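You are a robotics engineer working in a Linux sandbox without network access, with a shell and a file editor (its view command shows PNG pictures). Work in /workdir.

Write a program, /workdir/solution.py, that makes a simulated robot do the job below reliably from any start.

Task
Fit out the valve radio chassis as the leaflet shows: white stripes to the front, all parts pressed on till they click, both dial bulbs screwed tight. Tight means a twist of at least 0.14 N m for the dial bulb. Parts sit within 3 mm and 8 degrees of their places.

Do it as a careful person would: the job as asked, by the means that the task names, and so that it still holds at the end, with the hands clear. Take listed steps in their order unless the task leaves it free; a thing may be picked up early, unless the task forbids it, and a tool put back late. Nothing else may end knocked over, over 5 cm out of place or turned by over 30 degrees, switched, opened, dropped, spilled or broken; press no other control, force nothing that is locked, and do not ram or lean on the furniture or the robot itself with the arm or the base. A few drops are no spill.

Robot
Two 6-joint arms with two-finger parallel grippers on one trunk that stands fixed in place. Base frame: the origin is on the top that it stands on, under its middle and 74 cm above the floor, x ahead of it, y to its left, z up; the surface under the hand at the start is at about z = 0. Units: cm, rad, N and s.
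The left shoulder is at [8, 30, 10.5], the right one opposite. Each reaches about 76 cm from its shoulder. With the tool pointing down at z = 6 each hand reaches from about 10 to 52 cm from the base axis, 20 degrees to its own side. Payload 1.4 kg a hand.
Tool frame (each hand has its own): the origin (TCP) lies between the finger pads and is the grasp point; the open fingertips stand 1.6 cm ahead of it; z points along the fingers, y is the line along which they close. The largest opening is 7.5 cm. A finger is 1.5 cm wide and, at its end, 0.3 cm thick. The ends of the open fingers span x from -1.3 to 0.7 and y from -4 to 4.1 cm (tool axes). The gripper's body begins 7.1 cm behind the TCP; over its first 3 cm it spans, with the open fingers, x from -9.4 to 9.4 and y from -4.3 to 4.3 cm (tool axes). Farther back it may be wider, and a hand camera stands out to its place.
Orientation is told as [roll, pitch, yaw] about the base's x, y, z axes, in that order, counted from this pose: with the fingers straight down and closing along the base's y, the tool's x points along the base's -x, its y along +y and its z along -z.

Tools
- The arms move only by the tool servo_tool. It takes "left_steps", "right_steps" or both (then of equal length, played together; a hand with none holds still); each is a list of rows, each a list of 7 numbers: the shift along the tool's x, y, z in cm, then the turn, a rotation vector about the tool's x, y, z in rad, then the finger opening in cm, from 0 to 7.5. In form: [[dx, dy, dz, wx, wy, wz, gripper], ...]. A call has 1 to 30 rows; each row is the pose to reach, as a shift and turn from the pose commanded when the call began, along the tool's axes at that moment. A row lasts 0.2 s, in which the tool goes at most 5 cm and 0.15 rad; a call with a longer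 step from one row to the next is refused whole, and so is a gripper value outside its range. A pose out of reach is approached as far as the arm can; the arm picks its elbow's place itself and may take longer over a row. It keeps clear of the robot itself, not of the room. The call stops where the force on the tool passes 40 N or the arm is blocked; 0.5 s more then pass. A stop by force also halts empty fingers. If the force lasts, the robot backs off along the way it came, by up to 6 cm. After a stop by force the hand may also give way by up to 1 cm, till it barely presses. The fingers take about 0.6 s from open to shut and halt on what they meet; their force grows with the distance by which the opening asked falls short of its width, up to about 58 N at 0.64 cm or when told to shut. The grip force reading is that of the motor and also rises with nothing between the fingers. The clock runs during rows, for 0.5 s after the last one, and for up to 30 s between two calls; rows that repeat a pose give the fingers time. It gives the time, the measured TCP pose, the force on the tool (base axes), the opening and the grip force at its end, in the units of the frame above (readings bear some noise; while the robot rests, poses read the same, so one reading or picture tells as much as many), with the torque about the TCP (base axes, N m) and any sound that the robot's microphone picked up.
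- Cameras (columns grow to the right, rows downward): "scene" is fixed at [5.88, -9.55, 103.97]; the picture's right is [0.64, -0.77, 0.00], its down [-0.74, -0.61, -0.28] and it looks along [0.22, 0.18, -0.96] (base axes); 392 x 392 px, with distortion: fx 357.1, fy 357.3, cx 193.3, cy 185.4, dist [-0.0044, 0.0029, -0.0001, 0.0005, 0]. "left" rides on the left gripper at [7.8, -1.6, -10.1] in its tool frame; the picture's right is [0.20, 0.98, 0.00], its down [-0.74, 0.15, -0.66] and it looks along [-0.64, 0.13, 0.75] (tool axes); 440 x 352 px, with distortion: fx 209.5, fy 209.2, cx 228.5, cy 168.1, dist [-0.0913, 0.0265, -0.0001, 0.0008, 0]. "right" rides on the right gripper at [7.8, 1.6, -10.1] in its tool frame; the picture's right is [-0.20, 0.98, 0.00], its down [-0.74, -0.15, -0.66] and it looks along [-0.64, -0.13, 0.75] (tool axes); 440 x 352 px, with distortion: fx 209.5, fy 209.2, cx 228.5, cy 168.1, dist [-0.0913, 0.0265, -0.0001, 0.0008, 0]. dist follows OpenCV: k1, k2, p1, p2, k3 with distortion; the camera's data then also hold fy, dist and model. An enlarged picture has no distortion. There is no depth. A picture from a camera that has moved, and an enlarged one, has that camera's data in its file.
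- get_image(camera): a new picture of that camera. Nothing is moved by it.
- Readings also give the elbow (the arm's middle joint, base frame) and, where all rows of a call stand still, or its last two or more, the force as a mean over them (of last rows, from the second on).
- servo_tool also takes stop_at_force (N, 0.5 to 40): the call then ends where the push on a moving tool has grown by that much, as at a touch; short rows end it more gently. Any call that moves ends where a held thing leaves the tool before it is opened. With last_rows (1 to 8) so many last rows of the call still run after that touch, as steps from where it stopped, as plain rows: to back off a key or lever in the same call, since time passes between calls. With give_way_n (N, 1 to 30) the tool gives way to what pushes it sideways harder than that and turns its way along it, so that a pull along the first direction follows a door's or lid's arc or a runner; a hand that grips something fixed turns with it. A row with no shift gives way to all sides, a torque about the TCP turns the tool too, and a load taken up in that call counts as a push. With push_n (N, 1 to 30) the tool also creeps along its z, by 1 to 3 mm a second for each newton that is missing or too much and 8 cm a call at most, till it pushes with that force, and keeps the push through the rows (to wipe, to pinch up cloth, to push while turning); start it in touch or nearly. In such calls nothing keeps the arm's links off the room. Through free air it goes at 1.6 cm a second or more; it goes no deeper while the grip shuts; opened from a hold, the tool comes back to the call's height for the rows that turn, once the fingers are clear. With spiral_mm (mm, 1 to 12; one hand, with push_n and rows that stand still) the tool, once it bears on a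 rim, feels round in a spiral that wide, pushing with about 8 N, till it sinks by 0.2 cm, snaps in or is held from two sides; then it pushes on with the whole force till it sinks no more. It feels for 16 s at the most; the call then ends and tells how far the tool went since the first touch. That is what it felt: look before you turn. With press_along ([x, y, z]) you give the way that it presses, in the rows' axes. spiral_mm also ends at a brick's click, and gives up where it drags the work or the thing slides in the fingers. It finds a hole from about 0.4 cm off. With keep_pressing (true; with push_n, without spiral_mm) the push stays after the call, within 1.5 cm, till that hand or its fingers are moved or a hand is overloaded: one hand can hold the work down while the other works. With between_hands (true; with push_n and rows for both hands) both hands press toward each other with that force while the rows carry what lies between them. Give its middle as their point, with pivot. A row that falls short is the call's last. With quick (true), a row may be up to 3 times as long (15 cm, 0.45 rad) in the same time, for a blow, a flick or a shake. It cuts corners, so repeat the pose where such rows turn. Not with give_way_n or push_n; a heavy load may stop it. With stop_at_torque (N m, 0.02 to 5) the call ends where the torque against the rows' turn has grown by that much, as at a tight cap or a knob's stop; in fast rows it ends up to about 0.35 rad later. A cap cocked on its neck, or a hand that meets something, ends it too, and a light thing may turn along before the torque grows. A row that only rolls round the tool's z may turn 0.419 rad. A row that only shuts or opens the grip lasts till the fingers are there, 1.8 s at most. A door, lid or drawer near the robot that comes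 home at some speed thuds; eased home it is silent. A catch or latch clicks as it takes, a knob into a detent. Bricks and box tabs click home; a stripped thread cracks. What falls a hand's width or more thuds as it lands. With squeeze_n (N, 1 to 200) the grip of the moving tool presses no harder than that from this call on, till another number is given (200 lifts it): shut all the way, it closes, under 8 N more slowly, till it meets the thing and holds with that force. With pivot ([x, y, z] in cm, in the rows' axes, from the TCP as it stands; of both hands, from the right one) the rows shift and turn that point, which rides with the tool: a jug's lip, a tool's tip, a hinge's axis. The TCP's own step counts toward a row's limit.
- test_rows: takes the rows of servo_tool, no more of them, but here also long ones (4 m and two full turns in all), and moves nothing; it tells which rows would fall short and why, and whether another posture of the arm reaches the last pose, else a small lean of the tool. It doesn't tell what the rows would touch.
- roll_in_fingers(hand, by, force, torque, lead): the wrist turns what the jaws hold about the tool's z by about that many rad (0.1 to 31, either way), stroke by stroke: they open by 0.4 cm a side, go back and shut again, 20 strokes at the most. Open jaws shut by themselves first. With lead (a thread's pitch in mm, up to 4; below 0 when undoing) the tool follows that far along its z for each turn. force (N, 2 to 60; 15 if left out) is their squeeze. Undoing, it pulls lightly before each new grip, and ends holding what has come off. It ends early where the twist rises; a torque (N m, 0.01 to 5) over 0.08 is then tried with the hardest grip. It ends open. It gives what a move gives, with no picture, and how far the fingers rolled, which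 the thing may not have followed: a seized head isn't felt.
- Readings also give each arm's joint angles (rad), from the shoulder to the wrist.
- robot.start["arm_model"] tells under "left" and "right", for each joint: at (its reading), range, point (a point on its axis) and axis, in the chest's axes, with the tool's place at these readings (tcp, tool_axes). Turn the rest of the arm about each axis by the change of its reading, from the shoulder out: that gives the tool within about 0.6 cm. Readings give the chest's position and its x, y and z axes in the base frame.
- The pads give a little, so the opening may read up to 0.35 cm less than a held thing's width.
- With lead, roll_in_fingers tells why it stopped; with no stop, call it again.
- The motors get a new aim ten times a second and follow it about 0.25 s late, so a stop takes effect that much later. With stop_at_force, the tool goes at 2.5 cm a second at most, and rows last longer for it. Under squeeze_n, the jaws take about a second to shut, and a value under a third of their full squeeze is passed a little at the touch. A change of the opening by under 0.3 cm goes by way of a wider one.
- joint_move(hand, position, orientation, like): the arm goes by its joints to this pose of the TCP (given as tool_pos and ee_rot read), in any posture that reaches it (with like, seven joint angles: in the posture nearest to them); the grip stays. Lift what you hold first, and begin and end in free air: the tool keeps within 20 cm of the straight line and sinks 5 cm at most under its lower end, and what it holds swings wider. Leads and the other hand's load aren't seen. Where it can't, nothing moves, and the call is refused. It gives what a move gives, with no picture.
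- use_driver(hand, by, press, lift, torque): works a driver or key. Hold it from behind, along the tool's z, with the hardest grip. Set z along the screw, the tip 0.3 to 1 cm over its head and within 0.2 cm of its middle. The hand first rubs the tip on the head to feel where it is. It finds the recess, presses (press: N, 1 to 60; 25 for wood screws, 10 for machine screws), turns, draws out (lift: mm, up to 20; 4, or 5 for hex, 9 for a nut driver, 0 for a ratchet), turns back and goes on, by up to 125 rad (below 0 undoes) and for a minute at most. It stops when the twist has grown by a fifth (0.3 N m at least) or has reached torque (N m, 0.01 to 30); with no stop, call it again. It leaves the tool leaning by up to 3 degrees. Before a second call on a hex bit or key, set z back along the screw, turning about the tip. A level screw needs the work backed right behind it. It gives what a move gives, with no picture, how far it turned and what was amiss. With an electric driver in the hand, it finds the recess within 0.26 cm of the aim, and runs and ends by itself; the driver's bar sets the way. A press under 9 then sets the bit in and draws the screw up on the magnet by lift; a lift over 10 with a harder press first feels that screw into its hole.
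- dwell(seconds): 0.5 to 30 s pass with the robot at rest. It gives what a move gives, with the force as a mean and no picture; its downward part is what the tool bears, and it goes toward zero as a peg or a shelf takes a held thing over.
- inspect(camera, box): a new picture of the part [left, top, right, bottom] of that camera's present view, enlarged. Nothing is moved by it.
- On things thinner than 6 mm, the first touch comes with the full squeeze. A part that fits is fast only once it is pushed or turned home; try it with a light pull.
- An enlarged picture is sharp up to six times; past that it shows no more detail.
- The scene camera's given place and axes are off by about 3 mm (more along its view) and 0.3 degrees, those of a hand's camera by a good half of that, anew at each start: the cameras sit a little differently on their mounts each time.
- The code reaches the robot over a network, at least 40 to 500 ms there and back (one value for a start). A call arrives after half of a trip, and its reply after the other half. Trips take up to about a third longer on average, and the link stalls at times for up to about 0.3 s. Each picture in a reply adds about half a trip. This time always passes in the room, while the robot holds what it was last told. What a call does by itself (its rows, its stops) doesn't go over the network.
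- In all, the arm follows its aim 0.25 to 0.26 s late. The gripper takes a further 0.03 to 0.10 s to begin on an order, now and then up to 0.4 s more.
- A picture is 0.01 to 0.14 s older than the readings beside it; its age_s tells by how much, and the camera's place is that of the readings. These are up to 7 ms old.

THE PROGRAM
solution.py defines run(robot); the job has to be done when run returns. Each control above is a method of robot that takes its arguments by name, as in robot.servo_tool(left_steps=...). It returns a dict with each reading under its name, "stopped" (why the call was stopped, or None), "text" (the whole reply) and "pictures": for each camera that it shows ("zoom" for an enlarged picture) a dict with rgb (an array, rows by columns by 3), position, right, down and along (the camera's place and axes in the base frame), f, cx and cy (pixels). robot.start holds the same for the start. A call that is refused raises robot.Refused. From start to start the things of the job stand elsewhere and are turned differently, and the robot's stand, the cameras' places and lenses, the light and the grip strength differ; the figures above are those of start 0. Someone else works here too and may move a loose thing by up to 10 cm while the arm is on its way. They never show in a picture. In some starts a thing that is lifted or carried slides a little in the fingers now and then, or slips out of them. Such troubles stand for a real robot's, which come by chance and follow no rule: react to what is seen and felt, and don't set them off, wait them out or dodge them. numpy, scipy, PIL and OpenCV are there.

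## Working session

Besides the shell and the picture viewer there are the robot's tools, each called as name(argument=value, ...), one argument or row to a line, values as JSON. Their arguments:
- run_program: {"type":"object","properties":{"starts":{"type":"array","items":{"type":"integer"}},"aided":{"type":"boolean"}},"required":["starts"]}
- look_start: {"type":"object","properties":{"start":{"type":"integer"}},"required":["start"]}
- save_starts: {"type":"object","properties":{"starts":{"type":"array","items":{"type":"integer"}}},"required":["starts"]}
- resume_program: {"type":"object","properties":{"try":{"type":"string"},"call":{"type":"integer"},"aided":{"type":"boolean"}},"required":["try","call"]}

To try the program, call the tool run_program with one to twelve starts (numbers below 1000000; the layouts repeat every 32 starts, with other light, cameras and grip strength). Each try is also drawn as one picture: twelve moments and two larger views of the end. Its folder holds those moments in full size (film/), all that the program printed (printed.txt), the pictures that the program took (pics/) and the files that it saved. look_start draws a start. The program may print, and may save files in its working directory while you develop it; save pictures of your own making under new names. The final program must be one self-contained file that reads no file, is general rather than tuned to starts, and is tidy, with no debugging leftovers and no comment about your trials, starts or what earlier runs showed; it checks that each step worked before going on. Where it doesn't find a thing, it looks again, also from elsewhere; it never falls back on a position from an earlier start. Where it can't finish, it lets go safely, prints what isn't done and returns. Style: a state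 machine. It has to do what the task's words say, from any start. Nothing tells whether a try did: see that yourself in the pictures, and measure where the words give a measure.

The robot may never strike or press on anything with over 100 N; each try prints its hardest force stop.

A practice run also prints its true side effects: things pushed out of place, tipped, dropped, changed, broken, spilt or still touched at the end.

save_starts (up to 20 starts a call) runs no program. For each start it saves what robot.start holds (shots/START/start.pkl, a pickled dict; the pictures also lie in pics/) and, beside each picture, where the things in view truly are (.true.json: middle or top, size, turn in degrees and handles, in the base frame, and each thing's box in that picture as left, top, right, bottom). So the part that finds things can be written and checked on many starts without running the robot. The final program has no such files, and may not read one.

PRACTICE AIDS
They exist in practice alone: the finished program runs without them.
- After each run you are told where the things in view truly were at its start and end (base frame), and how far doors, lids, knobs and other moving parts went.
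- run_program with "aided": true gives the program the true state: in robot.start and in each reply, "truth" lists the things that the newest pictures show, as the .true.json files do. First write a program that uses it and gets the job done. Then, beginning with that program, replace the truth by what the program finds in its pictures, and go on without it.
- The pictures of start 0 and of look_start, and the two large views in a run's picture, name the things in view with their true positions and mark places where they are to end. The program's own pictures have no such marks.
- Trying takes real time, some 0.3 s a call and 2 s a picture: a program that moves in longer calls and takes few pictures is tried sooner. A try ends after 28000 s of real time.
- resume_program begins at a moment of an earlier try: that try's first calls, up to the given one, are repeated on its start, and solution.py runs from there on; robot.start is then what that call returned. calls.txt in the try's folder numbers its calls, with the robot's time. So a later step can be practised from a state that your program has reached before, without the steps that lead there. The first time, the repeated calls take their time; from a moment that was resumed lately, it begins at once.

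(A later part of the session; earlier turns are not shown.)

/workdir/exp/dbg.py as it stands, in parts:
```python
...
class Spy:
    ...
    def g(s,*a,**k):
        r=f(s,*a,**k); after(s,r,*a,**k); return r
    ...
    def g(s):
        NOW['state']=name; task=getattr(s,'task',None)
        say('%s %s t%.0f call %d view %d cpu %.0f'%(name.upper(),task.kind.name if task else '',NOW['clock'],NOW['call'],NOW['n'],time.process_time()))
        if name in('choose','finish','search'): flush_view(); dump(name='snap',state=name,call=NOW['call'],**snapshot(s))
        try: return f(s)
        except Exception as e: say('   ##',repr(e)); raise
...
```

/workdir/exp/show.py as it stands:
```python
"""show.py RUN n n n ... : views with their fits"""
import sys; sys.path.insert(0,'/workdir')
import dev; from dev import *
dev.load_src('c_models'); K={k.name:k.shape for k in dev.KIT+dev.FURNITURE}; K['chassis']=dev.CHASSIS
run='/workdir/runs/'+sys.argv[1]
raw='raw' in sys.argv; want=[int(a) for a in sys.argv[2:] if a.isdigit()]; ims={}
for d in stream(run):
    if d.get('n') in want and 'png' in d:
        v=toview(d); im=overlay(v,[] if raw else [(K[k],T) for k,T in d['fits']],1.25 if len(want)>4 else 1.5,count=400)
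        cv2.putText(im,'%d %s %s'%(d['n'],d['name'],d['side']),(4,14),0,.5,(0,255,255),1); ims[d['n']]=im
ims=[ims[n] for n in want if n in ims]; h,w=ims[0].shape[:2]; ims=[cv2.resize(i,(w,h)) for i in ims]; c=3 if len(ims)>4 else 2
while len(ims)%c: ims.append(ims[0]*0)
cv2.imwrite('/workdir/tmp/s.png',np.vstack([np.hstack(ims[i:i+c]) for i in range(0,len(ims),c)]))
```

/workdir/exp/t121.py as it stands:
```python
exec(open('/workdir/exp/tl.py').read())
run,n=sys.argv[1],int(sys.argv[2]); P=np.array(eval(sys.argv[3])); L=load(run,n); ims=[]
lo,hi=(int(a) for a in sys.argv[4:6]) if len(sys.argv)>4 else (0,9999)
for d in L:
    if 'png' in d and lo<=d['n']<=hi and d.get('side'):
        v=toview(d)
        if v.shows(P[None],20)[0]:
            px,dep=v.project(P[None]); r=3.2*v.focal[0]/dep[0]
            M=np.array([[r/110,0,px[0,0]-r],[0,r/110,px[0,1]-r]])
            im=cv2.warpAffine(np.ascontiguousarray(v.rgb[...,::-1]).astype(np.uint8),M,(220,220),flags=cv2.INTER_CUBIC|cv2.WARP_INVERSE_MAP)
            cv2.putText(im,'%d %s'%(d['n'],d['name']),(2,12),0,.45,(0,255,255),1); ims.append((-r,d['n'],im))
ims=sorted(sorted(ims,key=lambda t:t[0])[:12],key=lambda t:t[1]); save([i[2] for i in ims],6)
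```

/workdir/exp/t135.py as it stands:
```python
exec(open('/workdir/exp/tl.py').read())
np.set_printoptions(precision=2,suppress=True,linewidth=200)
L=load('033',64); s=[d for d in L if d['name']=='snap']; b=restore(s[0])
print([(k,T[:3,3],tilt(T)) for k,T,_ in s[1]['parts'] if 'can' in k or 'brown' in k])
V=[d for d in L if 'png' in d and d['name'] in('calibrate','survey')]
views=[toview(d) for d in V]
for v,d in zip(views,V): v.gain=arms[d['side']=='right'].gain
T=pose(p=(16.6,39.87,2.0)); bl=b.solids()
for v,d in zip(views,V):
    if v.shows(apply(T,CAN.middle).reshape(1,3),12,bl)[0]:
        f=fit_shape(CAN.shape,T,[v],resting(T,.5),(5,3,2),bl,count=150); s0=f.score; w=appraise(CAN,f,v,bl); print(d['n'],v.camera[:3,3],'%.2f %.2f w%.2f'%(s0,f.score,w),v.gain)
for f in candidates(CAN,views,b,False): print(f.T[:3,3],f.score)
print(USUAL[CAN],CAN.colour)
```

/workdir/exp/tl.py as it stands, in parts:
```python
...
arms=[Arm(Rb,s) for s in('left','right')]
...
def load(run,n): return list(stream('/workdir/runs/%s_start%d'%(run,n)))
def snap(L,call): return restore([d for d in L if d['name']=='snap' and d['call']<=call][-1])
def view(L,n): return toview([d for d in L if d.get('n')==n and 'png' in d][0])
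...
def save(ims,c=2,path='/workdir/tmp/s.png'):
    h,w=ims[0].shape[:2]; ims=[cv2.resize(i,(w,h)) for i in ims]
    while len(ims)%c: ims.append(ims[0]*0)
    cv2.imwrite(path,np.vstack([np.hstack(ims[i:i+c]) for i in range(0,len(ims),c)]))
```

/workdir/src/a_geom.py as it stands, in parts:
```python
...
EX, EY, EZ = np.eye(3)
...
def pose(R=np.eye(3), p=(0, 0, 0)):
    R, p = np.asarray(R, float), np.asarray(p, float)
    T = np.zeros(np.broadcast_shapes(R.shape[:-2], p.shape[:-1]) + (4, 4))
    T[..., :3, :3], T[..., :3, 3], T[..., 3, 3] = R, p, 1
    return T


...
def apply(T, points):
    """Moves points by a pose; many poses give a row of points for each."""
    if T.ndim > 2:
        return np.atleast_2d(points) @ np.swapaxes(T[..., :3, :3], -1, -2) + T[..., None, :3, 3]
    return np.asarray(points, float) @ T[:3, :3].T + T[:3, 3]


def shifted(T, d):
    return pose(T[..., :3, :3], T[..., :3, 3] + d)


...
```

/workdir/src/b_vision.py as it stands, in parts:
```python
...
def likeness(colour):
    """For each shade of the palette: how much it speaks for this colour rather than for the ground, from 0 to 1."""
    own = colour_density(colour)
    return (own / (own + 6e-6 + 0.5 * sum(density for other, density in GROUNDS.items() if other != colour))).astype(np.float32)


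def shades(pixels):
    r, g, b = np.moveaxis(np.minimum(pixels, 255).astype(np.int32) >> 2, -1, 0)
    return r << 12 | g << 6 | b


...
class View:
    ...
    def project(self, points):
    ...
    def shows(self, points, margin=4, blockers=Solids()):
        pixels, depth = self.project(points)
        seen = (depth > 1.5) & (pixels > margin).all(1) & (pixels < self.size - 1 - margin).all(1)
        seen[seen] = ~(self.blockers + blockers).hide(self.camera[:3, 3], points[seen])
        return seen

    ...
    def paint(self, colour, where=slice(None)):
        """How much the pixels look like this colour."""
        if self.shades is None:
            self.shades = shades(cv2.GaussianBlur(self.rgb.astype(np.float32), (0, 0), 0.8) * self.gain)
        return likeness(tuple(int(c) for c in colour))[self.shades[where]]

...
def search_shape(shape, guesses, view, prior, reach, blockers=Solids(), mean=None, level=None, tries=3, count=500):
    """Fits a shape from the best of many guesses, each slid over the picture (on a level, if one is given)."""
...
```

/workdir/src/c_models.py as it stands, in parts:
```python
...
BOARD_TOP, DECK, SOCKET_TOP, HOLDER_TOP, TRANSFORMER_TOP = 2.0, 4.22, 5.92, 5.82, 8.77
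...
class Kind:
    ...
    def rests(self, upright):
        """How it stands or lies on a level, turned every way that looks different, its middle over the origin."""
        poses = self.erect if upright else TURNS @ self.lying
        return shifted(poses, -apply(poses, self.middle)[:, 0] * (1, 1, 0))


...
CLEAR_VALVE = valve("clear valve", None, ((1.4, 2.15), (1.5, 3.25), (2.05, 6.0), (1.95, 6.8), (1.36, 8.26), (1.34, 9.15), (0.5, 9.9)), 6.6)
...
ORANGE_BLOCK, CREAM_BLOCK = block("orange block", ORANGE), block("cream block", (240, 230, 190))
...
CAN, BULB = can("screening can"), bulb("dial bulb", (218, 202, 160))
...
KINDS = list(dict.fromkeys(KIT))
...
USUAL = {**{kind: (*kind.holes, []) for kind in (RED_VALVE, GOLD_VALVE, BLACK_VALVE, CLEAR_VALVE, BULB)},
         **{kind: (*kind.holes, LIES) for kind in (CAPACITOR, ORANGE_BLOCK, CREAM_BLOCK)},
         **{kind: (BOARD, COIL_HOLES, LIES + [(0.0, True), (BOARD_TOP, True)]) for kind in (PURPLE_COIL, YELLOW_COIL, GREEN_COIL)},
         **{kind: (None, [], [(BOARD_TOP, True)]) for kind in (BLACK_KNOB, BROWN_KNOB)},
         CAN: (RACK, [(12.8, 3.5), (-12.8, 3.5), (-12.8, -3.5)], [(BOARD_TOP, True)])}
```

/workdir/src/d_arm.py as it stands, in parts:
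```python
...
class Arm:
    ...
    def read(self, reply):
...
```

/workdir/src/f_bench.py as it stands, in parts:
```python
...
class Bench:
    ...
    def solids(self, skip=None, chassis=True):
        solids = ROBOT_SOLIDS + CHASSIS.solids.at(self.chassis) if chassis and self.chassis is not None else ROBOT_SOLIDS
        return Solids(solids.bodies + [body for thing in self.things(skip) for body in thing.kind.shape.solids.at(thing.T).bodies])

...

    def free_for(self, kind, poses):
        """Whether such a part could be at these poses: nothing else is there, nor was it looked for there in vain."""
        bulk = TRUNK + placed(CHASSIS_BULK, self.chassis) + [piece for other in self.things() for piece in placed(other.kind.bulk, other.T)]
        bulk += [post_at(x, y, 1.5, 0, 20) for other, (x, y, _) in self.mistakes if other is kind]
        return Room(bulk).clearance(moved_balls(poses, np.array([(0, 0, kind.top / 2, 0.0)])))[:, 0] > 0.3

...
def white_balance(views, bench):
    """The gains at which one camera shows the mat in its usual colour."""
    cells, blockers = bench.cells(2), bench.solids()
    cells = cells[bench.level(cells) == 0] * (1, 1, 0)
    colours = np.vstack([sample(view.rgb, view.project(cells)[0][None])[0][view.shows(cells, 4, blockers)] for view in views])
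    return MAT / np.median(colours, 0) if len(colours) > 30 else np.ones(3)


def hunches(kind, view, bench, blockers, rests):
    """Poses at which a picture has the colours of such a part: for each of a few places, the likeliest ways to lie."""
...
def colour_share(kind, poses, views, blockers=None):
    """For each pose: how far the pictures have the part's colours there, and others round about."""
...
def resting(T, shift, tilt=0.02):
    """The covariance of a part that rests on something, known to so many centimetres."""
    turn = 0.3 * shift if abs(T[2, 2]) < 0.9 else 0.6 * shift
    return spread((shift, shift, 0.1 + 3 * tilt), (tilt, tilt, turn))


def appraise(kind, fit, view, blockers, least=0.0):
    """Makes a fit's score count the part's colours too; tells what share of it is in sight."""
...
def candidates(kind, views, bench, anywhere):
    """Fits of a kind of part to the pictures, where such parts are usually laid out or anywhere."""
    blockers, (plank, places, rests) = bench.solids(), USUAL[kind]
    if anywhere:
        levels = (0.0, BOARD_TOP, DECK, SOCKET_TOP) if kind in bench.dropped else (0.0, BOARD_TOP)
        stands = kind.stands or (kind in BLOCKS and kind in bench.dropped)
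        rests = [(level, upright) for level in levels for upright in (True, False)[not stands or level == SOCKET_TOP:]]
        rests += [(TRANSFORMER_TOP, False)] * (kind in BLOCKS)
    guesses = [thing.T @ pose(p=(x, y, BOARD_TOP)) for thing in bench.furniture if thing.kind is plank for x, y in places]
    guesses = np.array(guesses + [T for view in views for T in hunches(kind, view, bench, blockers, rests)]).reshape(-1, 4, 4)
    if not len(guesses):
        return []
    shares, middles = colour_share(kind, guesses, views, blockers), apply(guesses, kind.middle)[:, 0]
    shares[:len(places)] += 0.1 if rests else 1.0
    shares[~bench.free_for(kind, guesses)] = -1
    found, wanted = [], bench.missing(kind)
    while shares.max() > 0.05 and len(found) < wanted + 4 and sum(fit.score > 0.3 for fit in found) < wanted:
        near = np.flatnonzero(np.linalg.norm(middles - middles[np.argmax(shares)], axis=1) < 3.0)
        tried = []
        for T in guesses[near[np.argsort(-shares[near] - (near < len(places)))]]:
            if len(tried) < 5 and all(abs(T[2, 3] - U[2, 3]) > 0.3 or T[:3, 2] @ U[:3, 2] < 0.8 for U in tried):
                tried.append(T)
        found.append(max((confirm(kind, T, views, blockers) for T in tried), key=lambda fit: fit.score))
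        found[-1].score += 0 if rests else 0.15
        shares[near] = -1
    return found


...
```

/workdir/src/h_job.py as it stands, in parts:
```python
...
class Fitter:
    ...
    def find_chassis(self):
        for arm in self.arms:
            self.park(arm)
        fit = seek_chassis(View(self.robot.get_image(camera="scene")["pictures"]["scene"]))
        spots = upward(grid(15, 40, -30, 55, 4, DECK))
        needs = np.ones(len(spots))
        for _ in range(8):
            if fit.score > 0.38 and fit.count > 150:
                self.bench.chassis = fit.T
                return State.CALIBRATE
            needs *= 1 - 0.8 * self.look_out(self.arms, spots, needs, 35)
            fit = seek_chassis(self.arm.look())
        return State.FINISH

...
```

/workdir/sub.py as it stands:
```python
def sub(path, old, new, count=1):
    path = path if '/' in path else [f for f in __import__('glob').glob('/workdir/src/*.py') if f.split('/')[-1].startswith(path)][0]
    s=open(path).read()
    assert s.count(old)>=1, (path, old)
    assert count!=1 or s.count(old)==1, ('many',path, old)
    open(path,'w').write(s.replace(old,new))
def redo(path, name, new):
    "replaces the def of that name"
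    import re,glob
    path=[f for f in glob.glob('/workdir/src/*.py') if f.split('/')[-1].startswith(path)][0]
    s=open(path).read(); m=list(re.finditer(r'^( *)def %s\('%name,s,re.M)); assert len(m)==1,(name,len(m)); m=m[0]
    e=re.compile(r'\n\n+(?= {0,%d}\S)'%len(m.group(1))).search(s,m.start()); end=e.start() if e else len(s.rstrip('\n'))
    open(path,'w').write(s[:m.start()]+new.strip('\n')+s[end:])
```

View /workdir/tmp/s1.png

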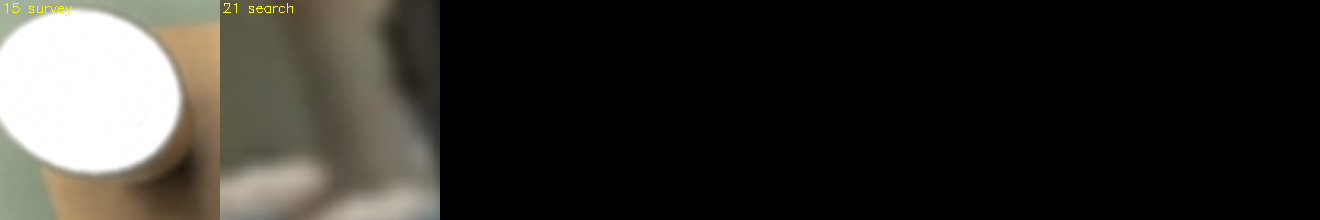

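```bash
cd /workdir && grep -n "^def shades" -A32 src/b_vision.py; cat > exp/t136.py <<'EOF'
exec(open('/workdir/exp/tl.py').read())
for c in ((255,255,255),(232,237,255),(255,245,235),(240,240,240)):
    print(c,[(k.name,round(float(likeness(tuple(int(x) for x in k.colour))[shades(np.array([[c]],np.float32))][0,0]),2)) for k in (CAN,CREAM_BLOCK,BULB,CLEAR_VALVE)])
EOF
python exp/t136.py; cat exp/t124.py
```

```text
195:def shades(pixels):
196-    r, g, b = np.moveaxis(np.minimum(pixels, 255).astype(np.int32) >> 2, -1, 0)
197-    return r << 12 | g << 6 | b
198-
199-
200-def sample(image, pixels):
201-    pixels = np.asarray(pixels, np.float32)
202-    return cv2.remap(image, pixels[..., 0], pixels[..., 1], cv2.INTER_LINEAR, borderMode=cv2.BORDER_REPLICATE)
203-
204-
205-class View:
206-    """A picture with its lens, the place of its camera and what is known to block its sight."""
207-
208-    def __init__(self, picture, camera=None, blockers=Solids()):
209-        self.rgb = np.asarray(picture["rgb"], np.uint8)
210-        self.size = np.array(self.rgb.shape[1::-1])
211-        self.focal = np.array([picture["f"], picture.get("fy", picture["f"])])
212-        self.centre = np.array([picture["cx"], picture["cy"]]) - 0.5
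213-        self.dist = np.array(picture.get("dist", np.zeros(5)), float)
214-        if camera is None:
215-            u, _, v = np.linalg.svd(np.array([picture["right"], picture["down"], picture["along"]]).T)
216-            camera = pose(u @ v, picture["position"])
217-        self.camera, self.blockers = camera, blockers
218-        self.gain = np.ones(3, np.float32)
219-        self.slopes = self.maps = self.shades = None
220-
221-    def project(self, points):
222-        local = (points - self.camera[:3, 3]) @ self.camera[:3, :3]
223-        flat = local[..., :2] / np.maximum(local[..., 2:], 0.1)
224-        if self.dist.any():
225-            k1, k2, p1, p2, k3 = self.dist
226-            x, y = flat[..., :1], flat[..., 1:]
227-            r2 = np.minimum(x * x + y * y, 3.0)
(255, 255, 255) [('screening can', 0.86), ('cream block', 0.67), ('dial bulb', 0.03), ('clear valve', 0.01)]
(232, 237, 255) [('screening can', 0.3), ('cream block', 0.21), ('dial bulb', 0.0), ('clear valve', 0.0)]
(255, 245, 235) [('screening can', 0.94), ('cream block', 0.49), ('dial bulb', 0.27), ('clear valve', 0.01)]
(240, 240, 240) [('screening can', 0.88), ('cream block', 0.68), ('dial bulb', 0.03), ('clear valve', 0.03)]
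"""survey replay: t124.py part-of-2"""
exec(open('/workdir/exp/tl.py').read())
import re
runs=sorted(p for r in('025','026','029','032') for p in glob.glob('runs/%s_*'%r) if os.path.exists(p+'/log.pk'))
_c=candidates; SC={}
def candidates(kind,*a):
    r=_c(kind,*a); SC.setdefault(kind.name,[]).append([round(f.score,2) for f in r]); return r
for p in runs[int(sys.argv[1])::2]:
    V=[]; SC.clear()
    for d in stream('/workdir/'+p):
        if 'png' in d and d['name'] in('calibrate','survey'): V.append(toview(d))
        if d['name']=='snap': b=restore(d); break
    for s,a in zip(('left','right'),arms):
        W=[v for v in V if v.info['side']==s]; fb=Bench(); fb.chassis=b.chassis; g=white_balance(W,fb).astype(np.float32)
        for v in W: v.gain=g
    real={}
    for l in open(p+'/out.txt'):
        m=re.match(r' +thing (.*) True \[(.*?)\]',l)
        if m: real.setdefault(m[1],[]).append(np.array(m[2].split(),float))
    old=b.parts; b.parts=[]; seek_parts(V,b)
    bad=[t.kind.name for t in b.parts if t.kind.name in real and min(np.linalg.norm(t.T[:3,3]-x) for x in real[t.kind.name])>2.8]
    print(p[5:],'missing',[k.name for k in KINDS if b.missing(k)],'wrong',bad,'cream',[[float(x) for x in s] for s in SC['cream block']],flush=True)
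```

```bash
cd /workdir && cat > tmp/e122.py <<'EOF'
from sub import *
sub('b', """            self.shades = shades(cv2.GaussianBlur(self.rgb.astype(np.float32), (0, 0), 0.8) * self.gain)
""", """            smooth = cv2.GaussianBlur(self.rgb.astype(np.float32), (0, 0), 0.8)
            glare = smooth.min(-1, keepdims=True) > 245
            self.shades = shades(np.where(glare, smooth, smooth * self.gain))
""")
sub('h', """        needs = np.ones(len(spots))
        if self.lost_at is not None:
            needs = 0.01 + np.exp(-(np.linalg.norm(spots[:, :2] - self.lost_at[:2], axis=1) / 11) ** 2)
        for _ in range(12):
""", """        needs = np.full(len(spots), 0.4)
        if self.lost_at is not None:
            needs = 0.01 + np.exp(-(np.linalg.norm(spots[:, :2] - self.lost_at[:2], axis=1) / 11) ** 2)
        for kind in filter(bench.missing, set(KINDS) - bench.dropped):
            holes = bench.holes_for(kind)
            for hole in holes[bench.free_for(kind, holes), :2, 3]:
                needs += 0.7 * np.exp(-(np.linalg.norm(spots[:, :2] - hole, axis=1) / 4) ** 2)
        for _ in range(12):
""")
sub('f', """    def free_for(self, kind, poses):""", """    def holes_for(self, kind):
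        \"\"\"The poses that such parts have in the holes where they are kept.\"\"\"
        plank, places, _ = USUAL[kind]
        poses = [thing.T @ pose(p=(x, y, BOARD_TOP)) for thing in self.furniture if thing.kind is plank for x, y in places]
        return np.reshape(poses, (-1, 4, 4))

    def free_for(self, kind, poses):""")
sub('f', """    blockers, (plank, places, rests) = bench.solids(), USUAL[kind]
""", """    blockers, holes, rests = bench.solids(), list(bench.holes_for(kind)), USUAL[kind][2]
""")
sub('f', """    guesses = [thing.T @ pose(p=(x, y, BOARD_TOP)) for thing in bench.furniture if thing.kind is plank for x, y in places]
    guesses = np.array(guesses + [T for view""", """    guesses = np.array(holes + [T for view""")
sub('f', "shares[:len(places)] +=", "shares[:len(holes)] +=")
sub('f', "(near < len(places))", "(near < len(holes))")
EOF
PYTHONPATH=. python tmp/e122.py; python exp/t135.py | tail -8 | head -6; ./lg 033 64 824 1075 'learn|plan |best|chassis|allowed' | cut -c1-140 | head -100
```

```text
[('screening can', array([42.44, 40.99,  2.04]), array([2., 0.])), ('screening can', array([16.89, 32.87,  2.04]), array([4., 0.])), ('brown knob', array([ 24.35, -12.46,   2.03]), array([-0.,  0.])), ('brown knob', array([ 21.79, -18.73,   3.23]), array([-164.,   90.])), ('screening can', array([57.93, -5.09,  4.18]), array([12., 91.]))]
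15 [19.   36.89 30.46] 0.53 0.53 w1.00 [0.91 0.93 1.  ]
[16.62 39.95  2.06] 0.4084994124468279
(<__main__.Furniture object at 0x7fae59e802d0>, [(12.8, 3.5), (-12.8, 3.5), (-12.8, -3.5)], [(2.0, True)]) (230, 225, 215)
CHECK t824 c514 v71
INSPECT t824 c514 v71 cream block
 pins 1 view 75
 sight_thing 0.54 n300 s1.4 view 75
 thing cream block True [10.66 -8.34 0.77] [-38.44 88.37]
APPROACH t832 c522 v75
 sight_thing 0.62 n278 s1.4 view 76
 thing cream block True [10.87 -8.3 0.81] [-21.89 88.21]
 pick right 236 of 800 z [-0.34 0.43 -0.84]
GRIP t845 c529 v76
 ## Mishap("the hand doesn't get all the way down")
RECOVER t852 c535 v76
 grip (4.6499999999999995,) 4.61
 grip (7.5,) 7.44
INSPECT t859 c542 v76 cream block
 follow_planks 0.36 n68 s0.3 view 77
 pins 1 view 78
 sight_thing 0.43 n290 s0.3 view 78
 thing cream block True [10.76 -8.25 0.83] [-40.84 88.78]
APPROACH t866 c547 v78
 sight_thing 0.55 n274 s0.9 view 79
 thing cream block True [10.9 -8.18 0.8 ] [-41.54 88.99]
 pick right 316 of 800 z [0.01 -0.01 -1. ]
GRIP t876 c552 v79
 down [0.01 -0.03 -0.15 -0.01 0.11 -0.01] [0.2 1.8 -0.7]
 grip (0.0,) 3.09
 lifted F [0.5 -0.2 -1. ]
CARRY t886 c561 v79
 goal False None [23.94 -14.31 2.78] [150. 90.] q [0.89 -0.1 2.15 1.16 0.02 -1.75]
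SET_DOWN t895 c564 v79
 sight_load 0.29 n130 s0.6 [0.06 -0.01 -0.06 -0.1 0.14 -0.12]
 sight_load 0.35 n139 s0.5 view 80
 load [0. 0. 0. 0. 0. 0.]
 pins 1 view 80
 ! 898.0 ['stopped in row 10 (right hand): the held thing left the tool; the commanded pose is now the measured one']
 ## Mishap('stopped in row 10 (right hand): the held thing left the tool; the commanded pose is now the measured one')
RECOVER t898 c566 v80
 grip (3.09,) 3.08
 grip (7.5,) 7.5
SEARCH t905 c573 v80
 follow_planks 0.37 n47 s0.2 view 85
 follow_planks 0.09 n35 s1.3 view 90
 missing ['cream block']
SEARCH t974 c613 v92
 missing []
INSPECT t1000 c631 v97 cream block
 pins 1 view 99
 sight_thing 0.25 n272 s0.1 view 99
 thing cream block False [23.5 -13.84 3.57] [-119.3 89.09]
 sight_thing 0.33 n203 s0.2 view 99
 thing cream block True [23.68 -13.87 3.23] [-119.26 89.1 ]
APPROACH t1005 c635 v99
 sight_thing 0.41 n166 s2.1 view 100
 thing cream block True [24.05 -14.05 3.22] [-117.75 88.83]
 pick right 255 of 800 z [0.49 -0.26 -0.83]
GRIP t1017 c640 v100
 ## Mishap("the hand doesn't get all the way down")
RECOVER t1025 c648 v100
 grip (3.09,) 3.04
 grip (7.5,) 7.48
INSPECT t1032 c654 v100 cream block
 pins 1 view 102
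 sight_thing 0.48 n213 s0.8 view 102
 thing cream block True [24.74 -14.86 3.12] [61.41 91.31]
APPROACH t1035 c658 v102
 sight_thing 0.45 n173 s4.9 view 103
 thing cream block True [24.69 -14.91 3.14] [61.74 91.3 ]
 pick right 221 of 800 z [0.6 -0.33 -0.73]
GRIP t1040 c661 v103
 ## Mishap('the hand met something on its way down')
RECOVER t1046 c666 v103
 grip (3.0900000000000003,) 3.09
 grip (7.5,) 7.51
INSPECT t1053 c672 v103 cream block
 pins 1 view 105
 sight_thing 0.57 n297 s0.9 view 105
 thing cream block True [25.17 -15.13 2.95] [122.73 87.11]
APPROACH t1058 c676 v105
 sight_thing 0.56 n281 s2.6 view 106
 thing cream block True [25.38 -14.74 3.01] [116.41 87.58]
 pick right 232 of 800 z [0.49 -0.23 -0.84]
GRIP t1066 c679 v106
 down [-0.04 -0.12 -0.12 -0.29 0.01 0.13] [0.3 -0.1 0.6]
 grip (0.0,) 3.14
 lifted F [1.1 -0.1 -1.9]
```

```bash
cd /workdir && python exp/show.py 033_start64 75 76 80 99 100 102 103 105 106; python -c "
import cv2; i=cv2.imread('/workdir/tmp/s.png'); print(i.shape); cv2.imwrite('/workdir/tmp/s.png',cv2.resize(i,None,fx=1300/i.shape[1],fy=1300/i.shape[1],interpolation=cv2.INTER_AREA))"
```

```text
(1317, 1650, 3)
```

View /workdir/tmp/s.png

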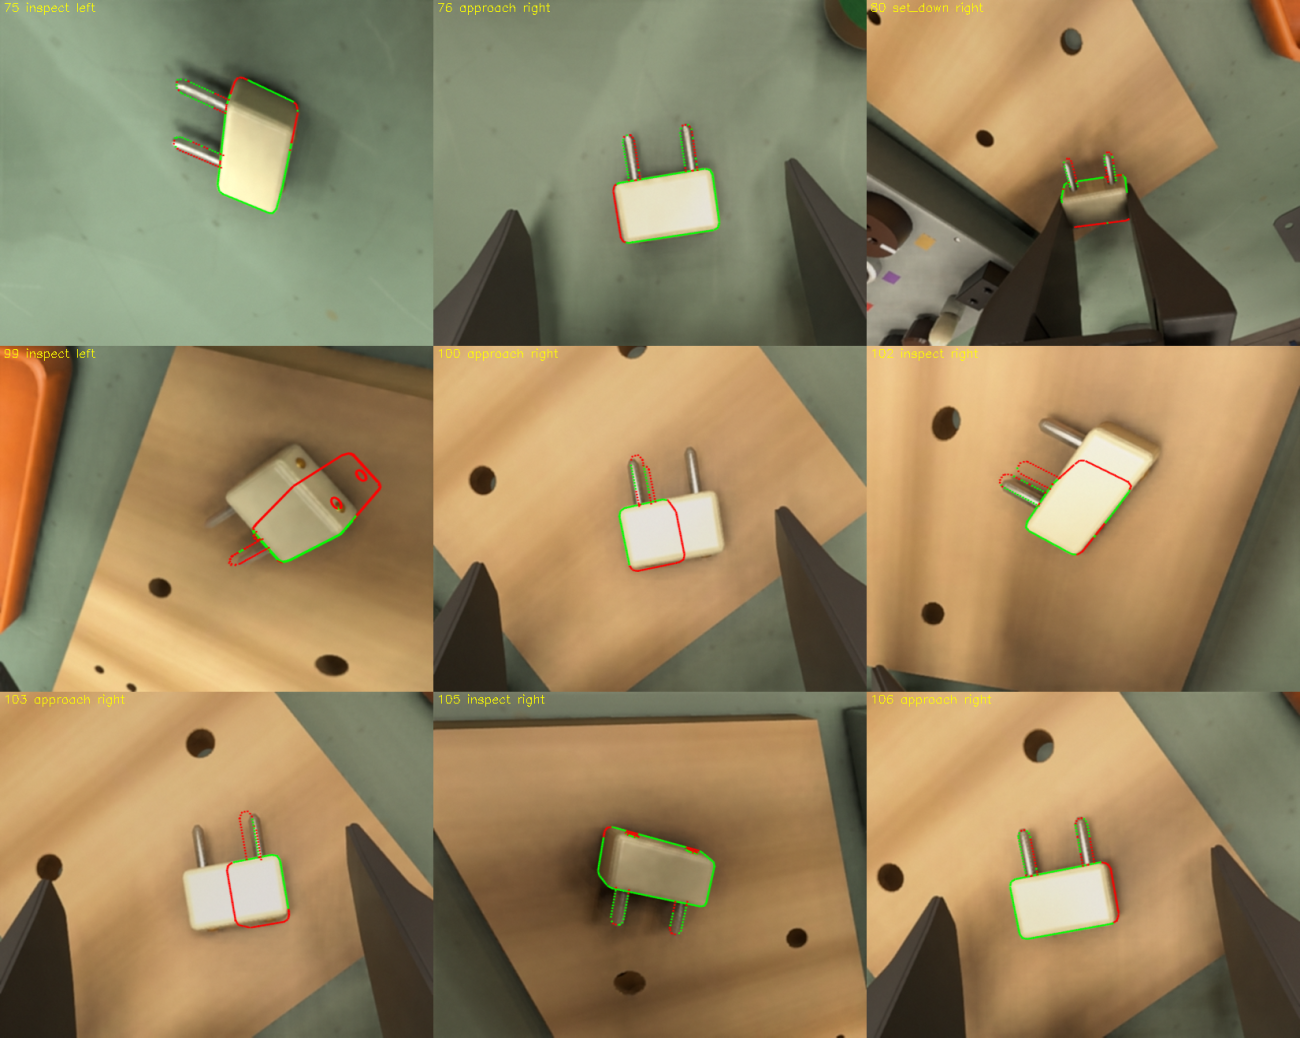

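```bash
cd /workdir && grep -n "^class Kind" -A42 src/c_models.py; grep -n "^def block" -A24 src/c_models.py | sed -n 1,60p | tail -32; grep -n "def likeness" -B1 -A16 src/b_vision.py; cat > exp/t137.py <<'EOF'
exec(open('/workdir/exp/tl.py').read())
np.set_printoptions(precision=2,suppress=True,linewidth=200)
L=load('033',64); b=snap(L,574); b.dropped={CREAM_BLOCK}
P=np.array([25.4,-14.6,2.8])
for n in range(81,98):
    v=view(L,n); v.gain=arms[v.info['side']=='right'].gain
    print(n,v.shows(P[None],12,b.solids())[0],'%.0f'%np.linalg.norm(v.camera[:3,3]-P),[(f.T[:3,3].round(1),f.T[2,:3].round(1),round(float(f.score),2)) for f in sorted(candidates(CREAM_BLOCK,[v],b,True),key=lambda f:-f.score)[:2]])
EOF
python exp/t137.py;  python exp/t121.py 033 64 "(25.4,-14.6,2.8)" 81 98
```

```text
137:class Kind:
138-    """A kind of part: how it looks, how it may lie, and where it may be held.
139-
140-    Going to its seat, it is among other things from `rise` above it, has to be well aligned from `entry` above it,
141-    and is pressed on with `push` at the most.
142-    """
143-
144-    def __init__(self, name, shape, colour, middle, profile, tail, heights, backs, turns=AZIMUTHS, stripe=None):
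145-        self.name, self.shape, self.colour, self.middle = name, shape.done(), colour, np.array([0, 0, middle])
146-        self.radius, self.top, self.tail = max(r for r, _ in profile), profile[-1][1], tail
147-        self.heights, self.backs, self.turns = heights, backs, turns
148-        self.entry, self.rise, self.lift, self.push = tail, tail, max(tail + 0.4, 1.3), 24
149-        self.stripe = None if stripe is None else np.array(stripe, float)
150-        self.bulk = [post_at(0, 0, r, low, high) for (r, high), low in zip(profile, [-tail] + [z for _, z in profile])]
151-        levels = np.linspace(self.radius - tail, self.top - self.radius, 4)
152-        self.balls = np.array([(0, 0, z, self.radius) for z in levels])
153-        self.widths = np.full(AZIMUTHS, 2 * self.radius)
154-        self.lying, self.erect = pose(LYING, self.radius * EZ), pose(p=[tail * EZ])
155-        self.stands, self.holes = True, (None, [])
156-        self.pinches = [((0, 0, z), EY, 2 * self.radius) for z in np.linspace(0.2, 0.8, 5) * self.top]
157-
158-    def rests(self, upright):
159-        """How it stands or lies on a level, turned every way that looks different, its middle over the origin."""
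160-        poses = self.erect if upright else TURNS @ self.lying
161-        return shifted(poses, -apply(poses, self.middle)[:, 0] * (1, 1, 0))
162-
163-
164-def add_pins(s, places, radius, length, weight=1.0):
165-    for x, y in places:
166-        s.lathe(x, y, [(radius - 0.08, -length, None, False), (radius, 0.15 - length, None, None), (radius, 0, None, None)], weight, 16)
167-
168-
169-def valve(name, colour, glass, height):
170-    s = Shape()
171-    s.lathe(0, 0, [(1.525, 0, VALVE_BASE, False), (1.525, 2.15, VALVE_BASE, True)])
172-    s.lathe(0, 0, [(r, z, colour, False if k else None) for k, (r, z) in enumerate(glass)])
173-    s.patch([(-1.55, 0.18, 0.07), (-1.55, -0.18, 0.07), (-1.55, -0.18, 2.05), (-1.55, 0.18, 2.05)], WHITE, VALVE_BASE, 2.0)
174-    add_pins(s, PINS, 0.16, 1.5)
175-    radii, levels = np.array(glass).T
176-    s.band(1.525, [1.0], VALVE_BASE)
177-    for z in (4.0, 6.0, 7.5):
178-        s.band(np.interp(z, levels, radii), [z], colour or (115, 112, 98))
179-    s.lid(0.7, levels[-1] - 0.2, colour or (115, 112, 98))
255-    s.rounded_box((-0.8, -1.6, 0), (0.8, 1.6, 1.94), 0.21, colour)
256-    add_pins(s, [(0, 0.95), (0, -0.95)], 0.19, 1.5, 0.5)
257-    for y in (0.95, -0.95):
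258-        s.disc(0, y, 1.95, 0.19, BRASS, colour)
259-    s.tint([(0, y, z) for y in (0.95, -0.95) for z in (-0.6, -1.1)], EX, METAL)
260-    s.tint([(0, y, z) for y in (0.95, -0.95) for z in (-0.6, -1.1)], -EX, METAL)
261-    for side in (1, -1):
262-        s.tint([(0.8 * side, y, z) for y in (-1.1, 0, 1.1) for z in (0.45, 1.45)], side * EX, colour)
263-        s.tint([(0, 1.6 * side, z) for z in (0.5, 1.4)], side * EY, colour)
264-        s.tint([(0, y, 0.95 + 0.95 * side) for y in (-0.4, 0.4)], side * EZ, colour)
265-    kind = Kind(name, s, colour, 0.95, [(1.8, 1.9)], 1.5, [0.8, 1.0], [0.95, 1.15, 1.35, 1.55], 2)
266-    kind.bulk = [block_at((-0.8, -1.6, 0), (0.8, 1.6, 1.9)), block_at((-0.2, -1.16, -1.5), (0.2, 1.16, 0))]
267-    kind.balls = np.array([(0, y, z, r) for y in (-0.96, 0.96) for z, r in ((0.95, 1.05), (-1.2, 0.3))])
268-    kind.widths, kind.lying, kind.stands = np.array([3.2, 1.6, 3.2, 1.6]), pose(LYING, 0.8 * EZ), False
269-    kind.pinches = [((0, 0, z), EY, 3.2) for z in (0.25, 0.7, 1.2, 1.65)] + [((0, y, 0.23), EZ, 3.35) for y in (0.95, -0.95)]
270-    kind.holes = BOARD, BLOCK_HOLES
271-    kind.erect = np.concatenate([TURNS[:12] @ BLOCK_FLIP, TURNS @ pose(rot(np.pi / 2 * EX), 1.6 * EZ)])
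272-    return kind
273-
274-
275:def block_pins():
276-    s = Shape()
277-    add_pins(s, [(0, 0.95), (0, -0.95)], 0.19, 1.5)
278-    s.bodies.append(box_planes((-0.8, -1.6, 0), (0.8, 1.6, 1.94)))
279-    return s.done()
280-
281-
282-STRAIGHT_GLASS = ((1.44, 2.15), (1.70, 3.2), (1.70, 7.55), (1.14, 8.62), (0.37, 9.0))
283-RED_VALVE = valve("red valve", (165, 45, 38), STRAIGHT_GLASS, 6.8)
284-GOLD_VALVE = valve("gold valve", (175, 130, 55), STRAIGHT_GLASS, 6.8)
285-BLACK_VALVE = valve("black valve", (52, 49, 46), ((1.41, 2.15), (1.45, 3.2), (2.1, 6.65), (2.06, 7.7), (1.43, 8.97), (0.43, 9.4)), 7.4)
286-CLEAR_VALVE = valve("clear valve", None, ((1.4, 2.15), (1.5, 3.25), (2.05, 6.0), (1.95, 6.8), (1.36, 8.26), (1.34, 9.15), (0.5, 9.9)), 6.6)
188-@lru_cache(None)
189:def likeness(colour):
190-    """For each shade of the palette: how much it speaks for this colour rather than for the ground, from 0 to 1."""
191-    own = colour_density(colour)
192-    return (own / (own + 6e-6 + 0.5 * sum(density for other, density in GROUNDS.items() if other != colour))).astype(np.float32)
193-
194-
195-def shades(pixels):
196-    r, g, b = np.moveaxis(np.minimum(pixels, 255).astype(np.int32) >> 2, -1, 0)
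197-    return r << 12 | g << 6 | b
198-
199-
200-def sample(image, pixels):
201-    pixels = np.asarray(pixels, np.float32)
202-    return cv2.remap(image, pixels[..., 0], pixels[..., 1], cv2.INTER_LINEAR, borderMode=cv2.BORDER_REPLICATE)
203-
204-
205-class View:
81 True 26 [(array([ 24. , -14.9,   2.8]), array([-1.,  0., -0.]), 0.13), (array([24.4, -2.6,  9.5]), array([-1., -0., -0.]), 0.04)]
82 True 30 [(array([ 33.5, -20.5,   3.6]), array([0., 1., 0.]), 0.08), (array([ 39. , -20.6,   3.6]), array([ 0.,  1., -0.]), 0.07)]
83 True 29 [(array([ 35.3, -17.5,   2. ]), array([0., 0., 1.]), 0.1), (array([ 35.4, -20.6,   3.6]), array([-0.,  1.,  0.]), 0.09)]
84 False 25 [(array([18.4, 43.5,  3.6]), array([0., 1., 0.]), 0.0), (array([ 35.1, -10.3,   2. ]), array([0., 0., 1.]), 0.0)]
85 True 29 [(array([22.4, 20.5,  6.7]), array([-1., -0., -0.]), 0.05), (array([ 23.9, -14. ,   2.7]), array([-1.,  0., -0.]), 0.05)]
86 True 28 [(array([ 19.3, -14.6,   3.6]), array([ 0.,  1., -0.]), 0.04), (array([ 19.4, -12.4,   3.6]), array([-0.,  1.,  0.]), 0.01)]
87 True 31 [(array([ 23.4, -14.3,   3.6]), array([-0.,  1., -0.]), 0.09), (array([36.9, -7.5,  3.9]), array([ 0., -0., -1.]), 0.07)]
88 True 34 [(array([ 23.7, -14.5,   3.9]), array([ 0.,  0., -1.]), 0.21), (array([29.1, -1.4,  6.7]), array([-1., -0.,  0.]), 0.07)]
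89 True 36 [(array([ 21.2, -16.8,   3.5]), array([ 0.,  1., -0.]), 0.05), (array([25.5, 14.3,  6.7]), array([-1.,  0.,  0.]), 0.02)]
90 True 50 [(array([ 41.2, -26.4,   1.6]), array([-0.,  1., -0.]), 0.12), (array([26.6, -2. ,  5.8]), array([ 0.,  1., -0.]), 0.08)]
91 True 37 [(array([21.4, -6.8,  1.6]), array([-0.,  1.,  0.]), 0.1), (array([28.5, -7. ,  3.6]), array([-0.,  1.,  0.]), 0.06)]
92 False 42 [(array([27.1, 14.9,  6.2]), array([-0., -0., -1.]), 0.07), (array([29.8,  8.2,  6.7]), array([-1., -0.,  0.]), 0.07)]
93 False 52 [(array([37.1, 25.8,  9.6]), array([-1., -0., -0.]), 0.07), (array([36.8, 24.8,  6.7]), array([-1.,  0., -0.]), 0.06)]
94 False 64 [(array([30.1, 27.2,  6.7]), array([-1., -0., -0.]), 0.09), (array([41. , 44.1,  3.6]), array([-0.,  1., -0.]), 0.06)]
95 False 34 [(array([ 35.3, -17.2,   2. ]), array([ 0., -0.,  1.]), 0.0), (array([31.8,  3. ,  6.7]), array([-1.,  0.,  0.]), 0.0)]
96 True 43 [(array([ 20.4, -34.5,   1.6]), array([ 0.,  1., -0.]), 0.07), (array([ 23.5, -15.6,   4. ]), array([ 0.,  0., -1.]), 0.03)]
97 True 29 [(array([ 24.3, -14.2,   3.6]), array([-0.,  1., -0.]), 0.33)]
```

View /workdir/tmp/s.png

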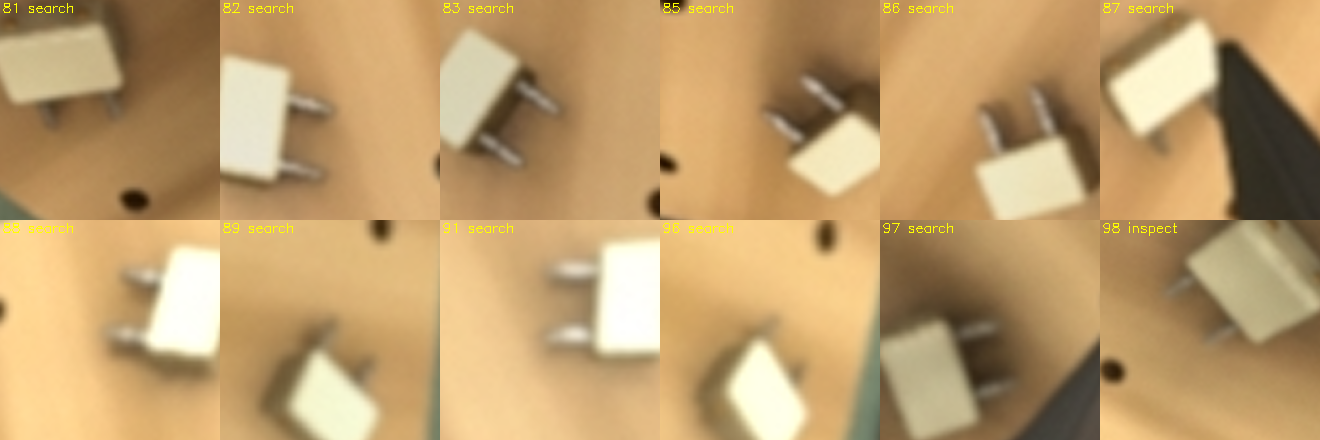

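```bash
cd /workdir && sed -n 163,187p src/b_vision.py; grep -n "CREAM_BLOCK =\|CREAM_BLOCK," src/c_models.py | head -2; cat > exp/t138.py <<'EOF'
exec(open('/workdir/exp/tl.py').read())
np.set_printoptions(precision=2,suppress=True,linewidth=200)
L=load('033',64); b=snap(L,574); b.dropped={CREAM_BLOCK}; K=CREAM_BLOCK; bl=b.solids()
P=np.array([23.7,-14.6,2.8]); ims=[]
for n in (81,82,83,85,86,88,89,91,97):
    v=view(L,n); v.gain=arms[v.info['side']=='right'].gain
    G=shifted(K.rests(False),P*[1,1,0]+2*EZ)
    f=search_shape(K.shape,G,v,resting(G[0],1.0),14,bl,count=300,tries=8); s0=f.score; appraise(K,f,v,bl)
    px=v.project(apply(f.T,K.middle).reshape(1,3)+.8*EZ)[0][0].round().astype(int)
    H=np.array(hunches(K,v,b,bl,[(0,False),(2.0,False)])); m=apply(H,K.middle)[:,0]; near=np.linalg.norm(m-P,axis=1)<2.5
    print(n,'edge %.2f app %.2f share %.2f'%(s0,f.score,colour_share(K,f.T[None],[v])[0]),v.rgb[px[1],px[0]],v.gain,'paint %.2f'%v.paint(K.colour)[px[1],px[0]],'px',(v.paint(K.colour)>.45).sum(),'hunch',len(H),near.sum(),colour_share(K,H,[v])[::6])
    ims+= [np.ascontiguousarray(v.rgb[...,::-1]),np.dstack([(255*v.paint(K.colour)).astype(np.uint8)]*3)] if n in(82,83,88) else []
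save(ims[::2]+ims[1::2],3)
EOF
python exp/t138.py
```

```text
    return np.vstack([np.c_[np.eye(3), -np.array(high, float)], np.c_[-np.eye(3), np.array(low, float)]])


# ---------------------------------------------------------------- pictures
MAT, WOOD = (130, 143, 121), (215, 168, 112)


PALETTE = np.stack(np.meshgrid(*[np.arange(1.5, 256, 4, dtype=np.float32)] * 3, indexing="ij"), -1).reshape(-1, 3)


def colour_density(colour):
    """How likely each shade of the palette is on a surface of this colour: in shadow, in the light, glossy or glaring."""
    colour, density = np.array(colour, float), 0.0
    for share, light, gloss in ((0.35, 0.5, 0), (0.42, 0.95, 0), (0.15, 0.85, 45), (0.08, 1.0, 55)):
        mean = np.minimum(light * colour + gloss, 248)
        covariance = 0.16 ** 2 * np.outer(colour, colour) + (9 + 0.5 * gloss) ** 2 + (2.5 + mean.max() / 50) ** 2 * np.eye(3)
        root = np.linalg.inv(np.linalg.cholesky(covariance)).astype(np.float32)
        off = (PALETTE - mean.astype(np.float32)) @ root.T
        density = density + share * np.linalg.det(root) * (1 + np.einsum("ij,ij->i", off, off) / 8) ** -5.5
    return density


GROUNDS = {colour: colour_density(colour) for colour in (MAT, WOOD)}


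290:ORANGE_BLOCK, CREAM_BLOCK = block("orange block", ORANGE), block("cream block", (240, 230, 190))
298:          (ORANGE_BLOCK, (FRONT_ROW, 14.0, SOCKET_TOP)), (CREAM_BLOCK, (FRONT_ROW, -14.0, SOCKET_TOP))],
81 edge 0.45 app 0.33 share 0.52 [208 190 143] [1.03 1.13 1.26] paint 0.89 px 25425 hunch 18 6 [0.56 0.39 0.36]
82 edge 0.61 app 0.37 share 0.37 [233 230 205] [1.03 1.13 1.26] paint 0.41 px 14707 hunch 18 6 [0.4  0.4  0.38]
83 edge 0.49 app 0.31 share 0.38 [216 211 180] [1.03 1.13 1.26] paint 0.27 px 13044 hunch 17 5 [0.43 0.4  0.37]
85 edge 0.40 app 0.31 share 0.45 [244 233 192] [1.03 1.13 1.26] paint 0.57 px 28414 hunch 18 6 [0.49 0.47 0.44]
86 edge 0.49 app 0.25 share 0.29 [237 228 187] [1.03 1.13 1.26] paint 0.31 px 26978 hunch 16 6 [0.45 0.42 0.4 ]
88 edge 0.53 app 0.28 share 0.34 [255 255 250] [0.91 0.93 1.  ] paint 0.68 px 24165 hunch 18 6 [0.58 0.45 0.45]
89 edge 0.46 app 0.13 share 0.20 [247 250 213] [0.91 0.93 1.  ] paint 0.13 px 20372 hunch 14 6 [0.42 0.35 0.32]
91 edge 0.60 app 0.42 share 0.42 [255 255 252] [0.91 0.93 1.  ] paint 0.68 px 30361 hunch 18 6 [0.48 0.4  0.36]
97 edge 0.72 app 0.59 share 0.48 [198 188 148] [0.91 0.93 1.  ] paint 0.92 px 31837 hunch 18 6 [0.57 0.45 0.43]
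```

View /workdir/tmp/s.png

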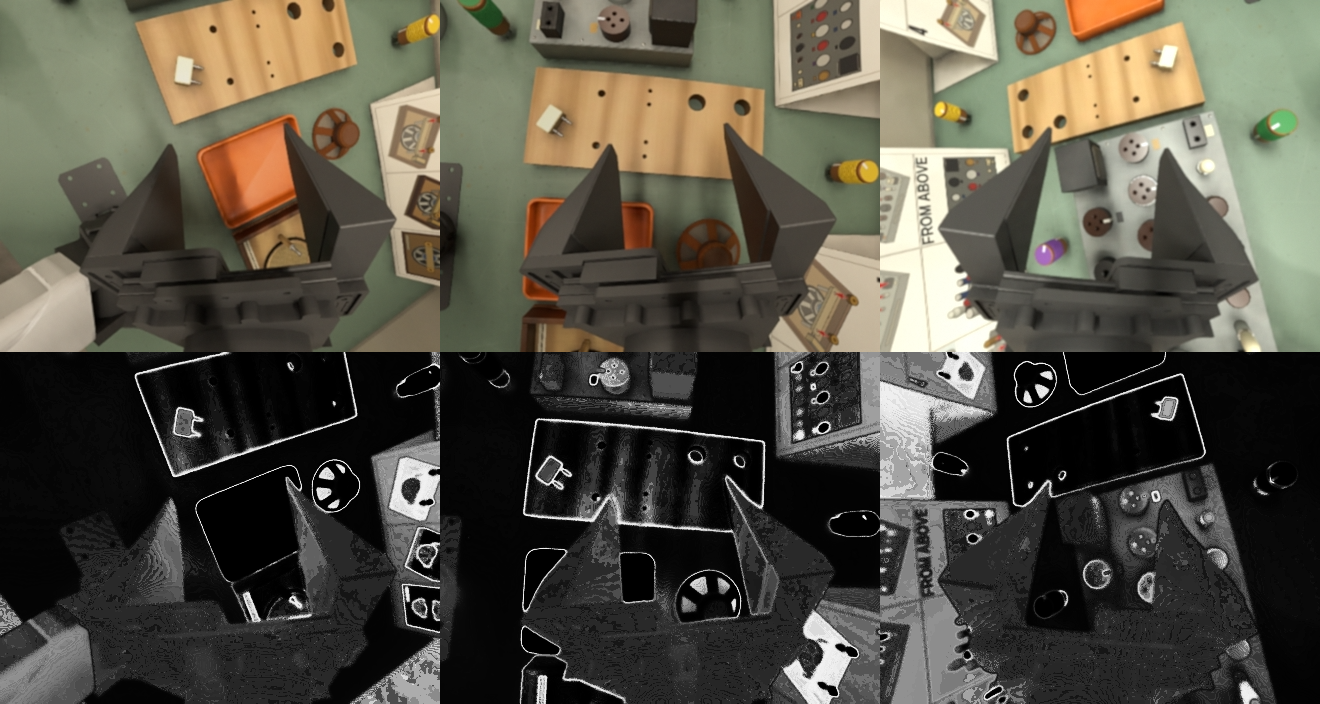

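```bash
cd /workdir && cat > exp/t139.py <<'EOF'
exec(open('/workdir/exp/tl.py').read())
np.set_printoptions(precision=2,suppress=True,linewidth=200)
L=load('033',64); b=snap(L,574)
for n in range(81,98):
    v=view(L,n); g=white_balance([v],b); print(n,v.info['side'],g,g/g[1],v.rgb.reshape(-1,3).mean(0))
EOF
python exp/t139.py; cat exp/t127.py
```

```text
81 right [1.21 1.22 1.32] [1.   1.   1.09] [104.29  91.58  70.94]
82 right [1.05 1.08 1.13] [0.98 1.   1.05] [121.31 110.06  85.26]
83 right [1.17 1.18 1.26] [0.99 1.   1.07] [110.55 101.77  79.43]
84 right [1.29 1.3  1.39] [0.99 1.   1.07] [89.78 84.82 69.81]
85 right [1.02 1.04 1.1 ] [0.98 1.   1.06] [112.48 102.43  81.1 ]
86 right [1.06 1.1  1.17] [0.96 1.   1.07] [119.95 106.28  83.21]
87 right [1.08 1.11 1.19] [0.98 1.   1.07] [116.3  108.74  86.52]
88 left [0.88 0.85 0.87] [1.03 1.   1.03] [152.03 150.13 126.  ]
89 left [1.05 1.01 1.03] [1.04 1.   1.03] [115.3  113.14  94.41]
90 left [0.95 0.93 0.96] [1.02 1.   1.03] [120.07 117.42  98.88]
91 left [0.93 0.91 0.95] [1.02 1.   1.04] [148.84 141.05 117.54]
92 left [0.91 0.88 0.9 ] [1.04 1.   1.02] [122.56 125.33 108.13]
93 left [0.87 0.84 0.86] [1.04 1.   1.03] [121.12 120.76 105.27]
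94 left [0.88 0.87 0.89] [1.01 1.   1.02] [132.19 128.44 108.72]
95 left [1.01 0.97 1.01] [1.04 1.   1.04] [124.38 119.81  97.99]
96 left [0.95 0.92 0.94] [1.02 1.   1.02] [113.26 113.16  94.59]
97 left [0.98 0.98 1.02] [1.   1.   1.04] [130.73 121.97  97.44]
"""single-view search rate: t127.py half kindname"""
exec(open('/workdir/exp/tl.py').read())
runs=sorted(p for r in('025','026','029','032') for p in glob.glob('runs/%s_*'%r) if os.path.exists(p+'/log.pk'))
kind=KN[sys.argv[2]]; hit=tot=false=0
for p in runs[int(sys.argv[1])::2]:
    V=[]; sn=None; T=None
    for d in stream('/workdir/'+p):
        if d['name']=='snap': sn=d
        if 'png' in d:
            if sn is not None and np.any(d['dist']): V.append((d,sn))
            if d['name']=='approach' and any(k==kind.name for k,_ in d['fits']): T=[U for k,U in d['fits'] if k==kind.name][0]; break
    if T is None: continue
    m=apply(T,kind.middle); out=[]
    for d,sn in V[::-1]:
        b=restore(sn); b.parts=[t for t in b.parts if t.kind is not kind]; v=toview(d)
        if len(out)<5 and np.linalg.norm(v.camera[:3,3]-m)<34 and v.shows(m[None],20,b.solids())[0]:
            F=candidates(kind,[v],b,True); near=[np.linalg.norm(apply(f.T,kind.middle)-m)<2.5 for f in F]
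            a,c=max([0]+[f.score for f,k in zip(F,near) if k]),max([0]+[f.score for f,k in zip(F,near) if not k])
            out.append('%d:%.2f'%(d['n'],a)+('/%.2f'%c if c>.2 else '')); tot+=1; hit+=a>max(.2,c); false+=c>max(.2,a)
    print(p[5:],'z%.1f'%m[2],*out,flush=True)
print('total',tot,'hit',hit,'false',false)
```

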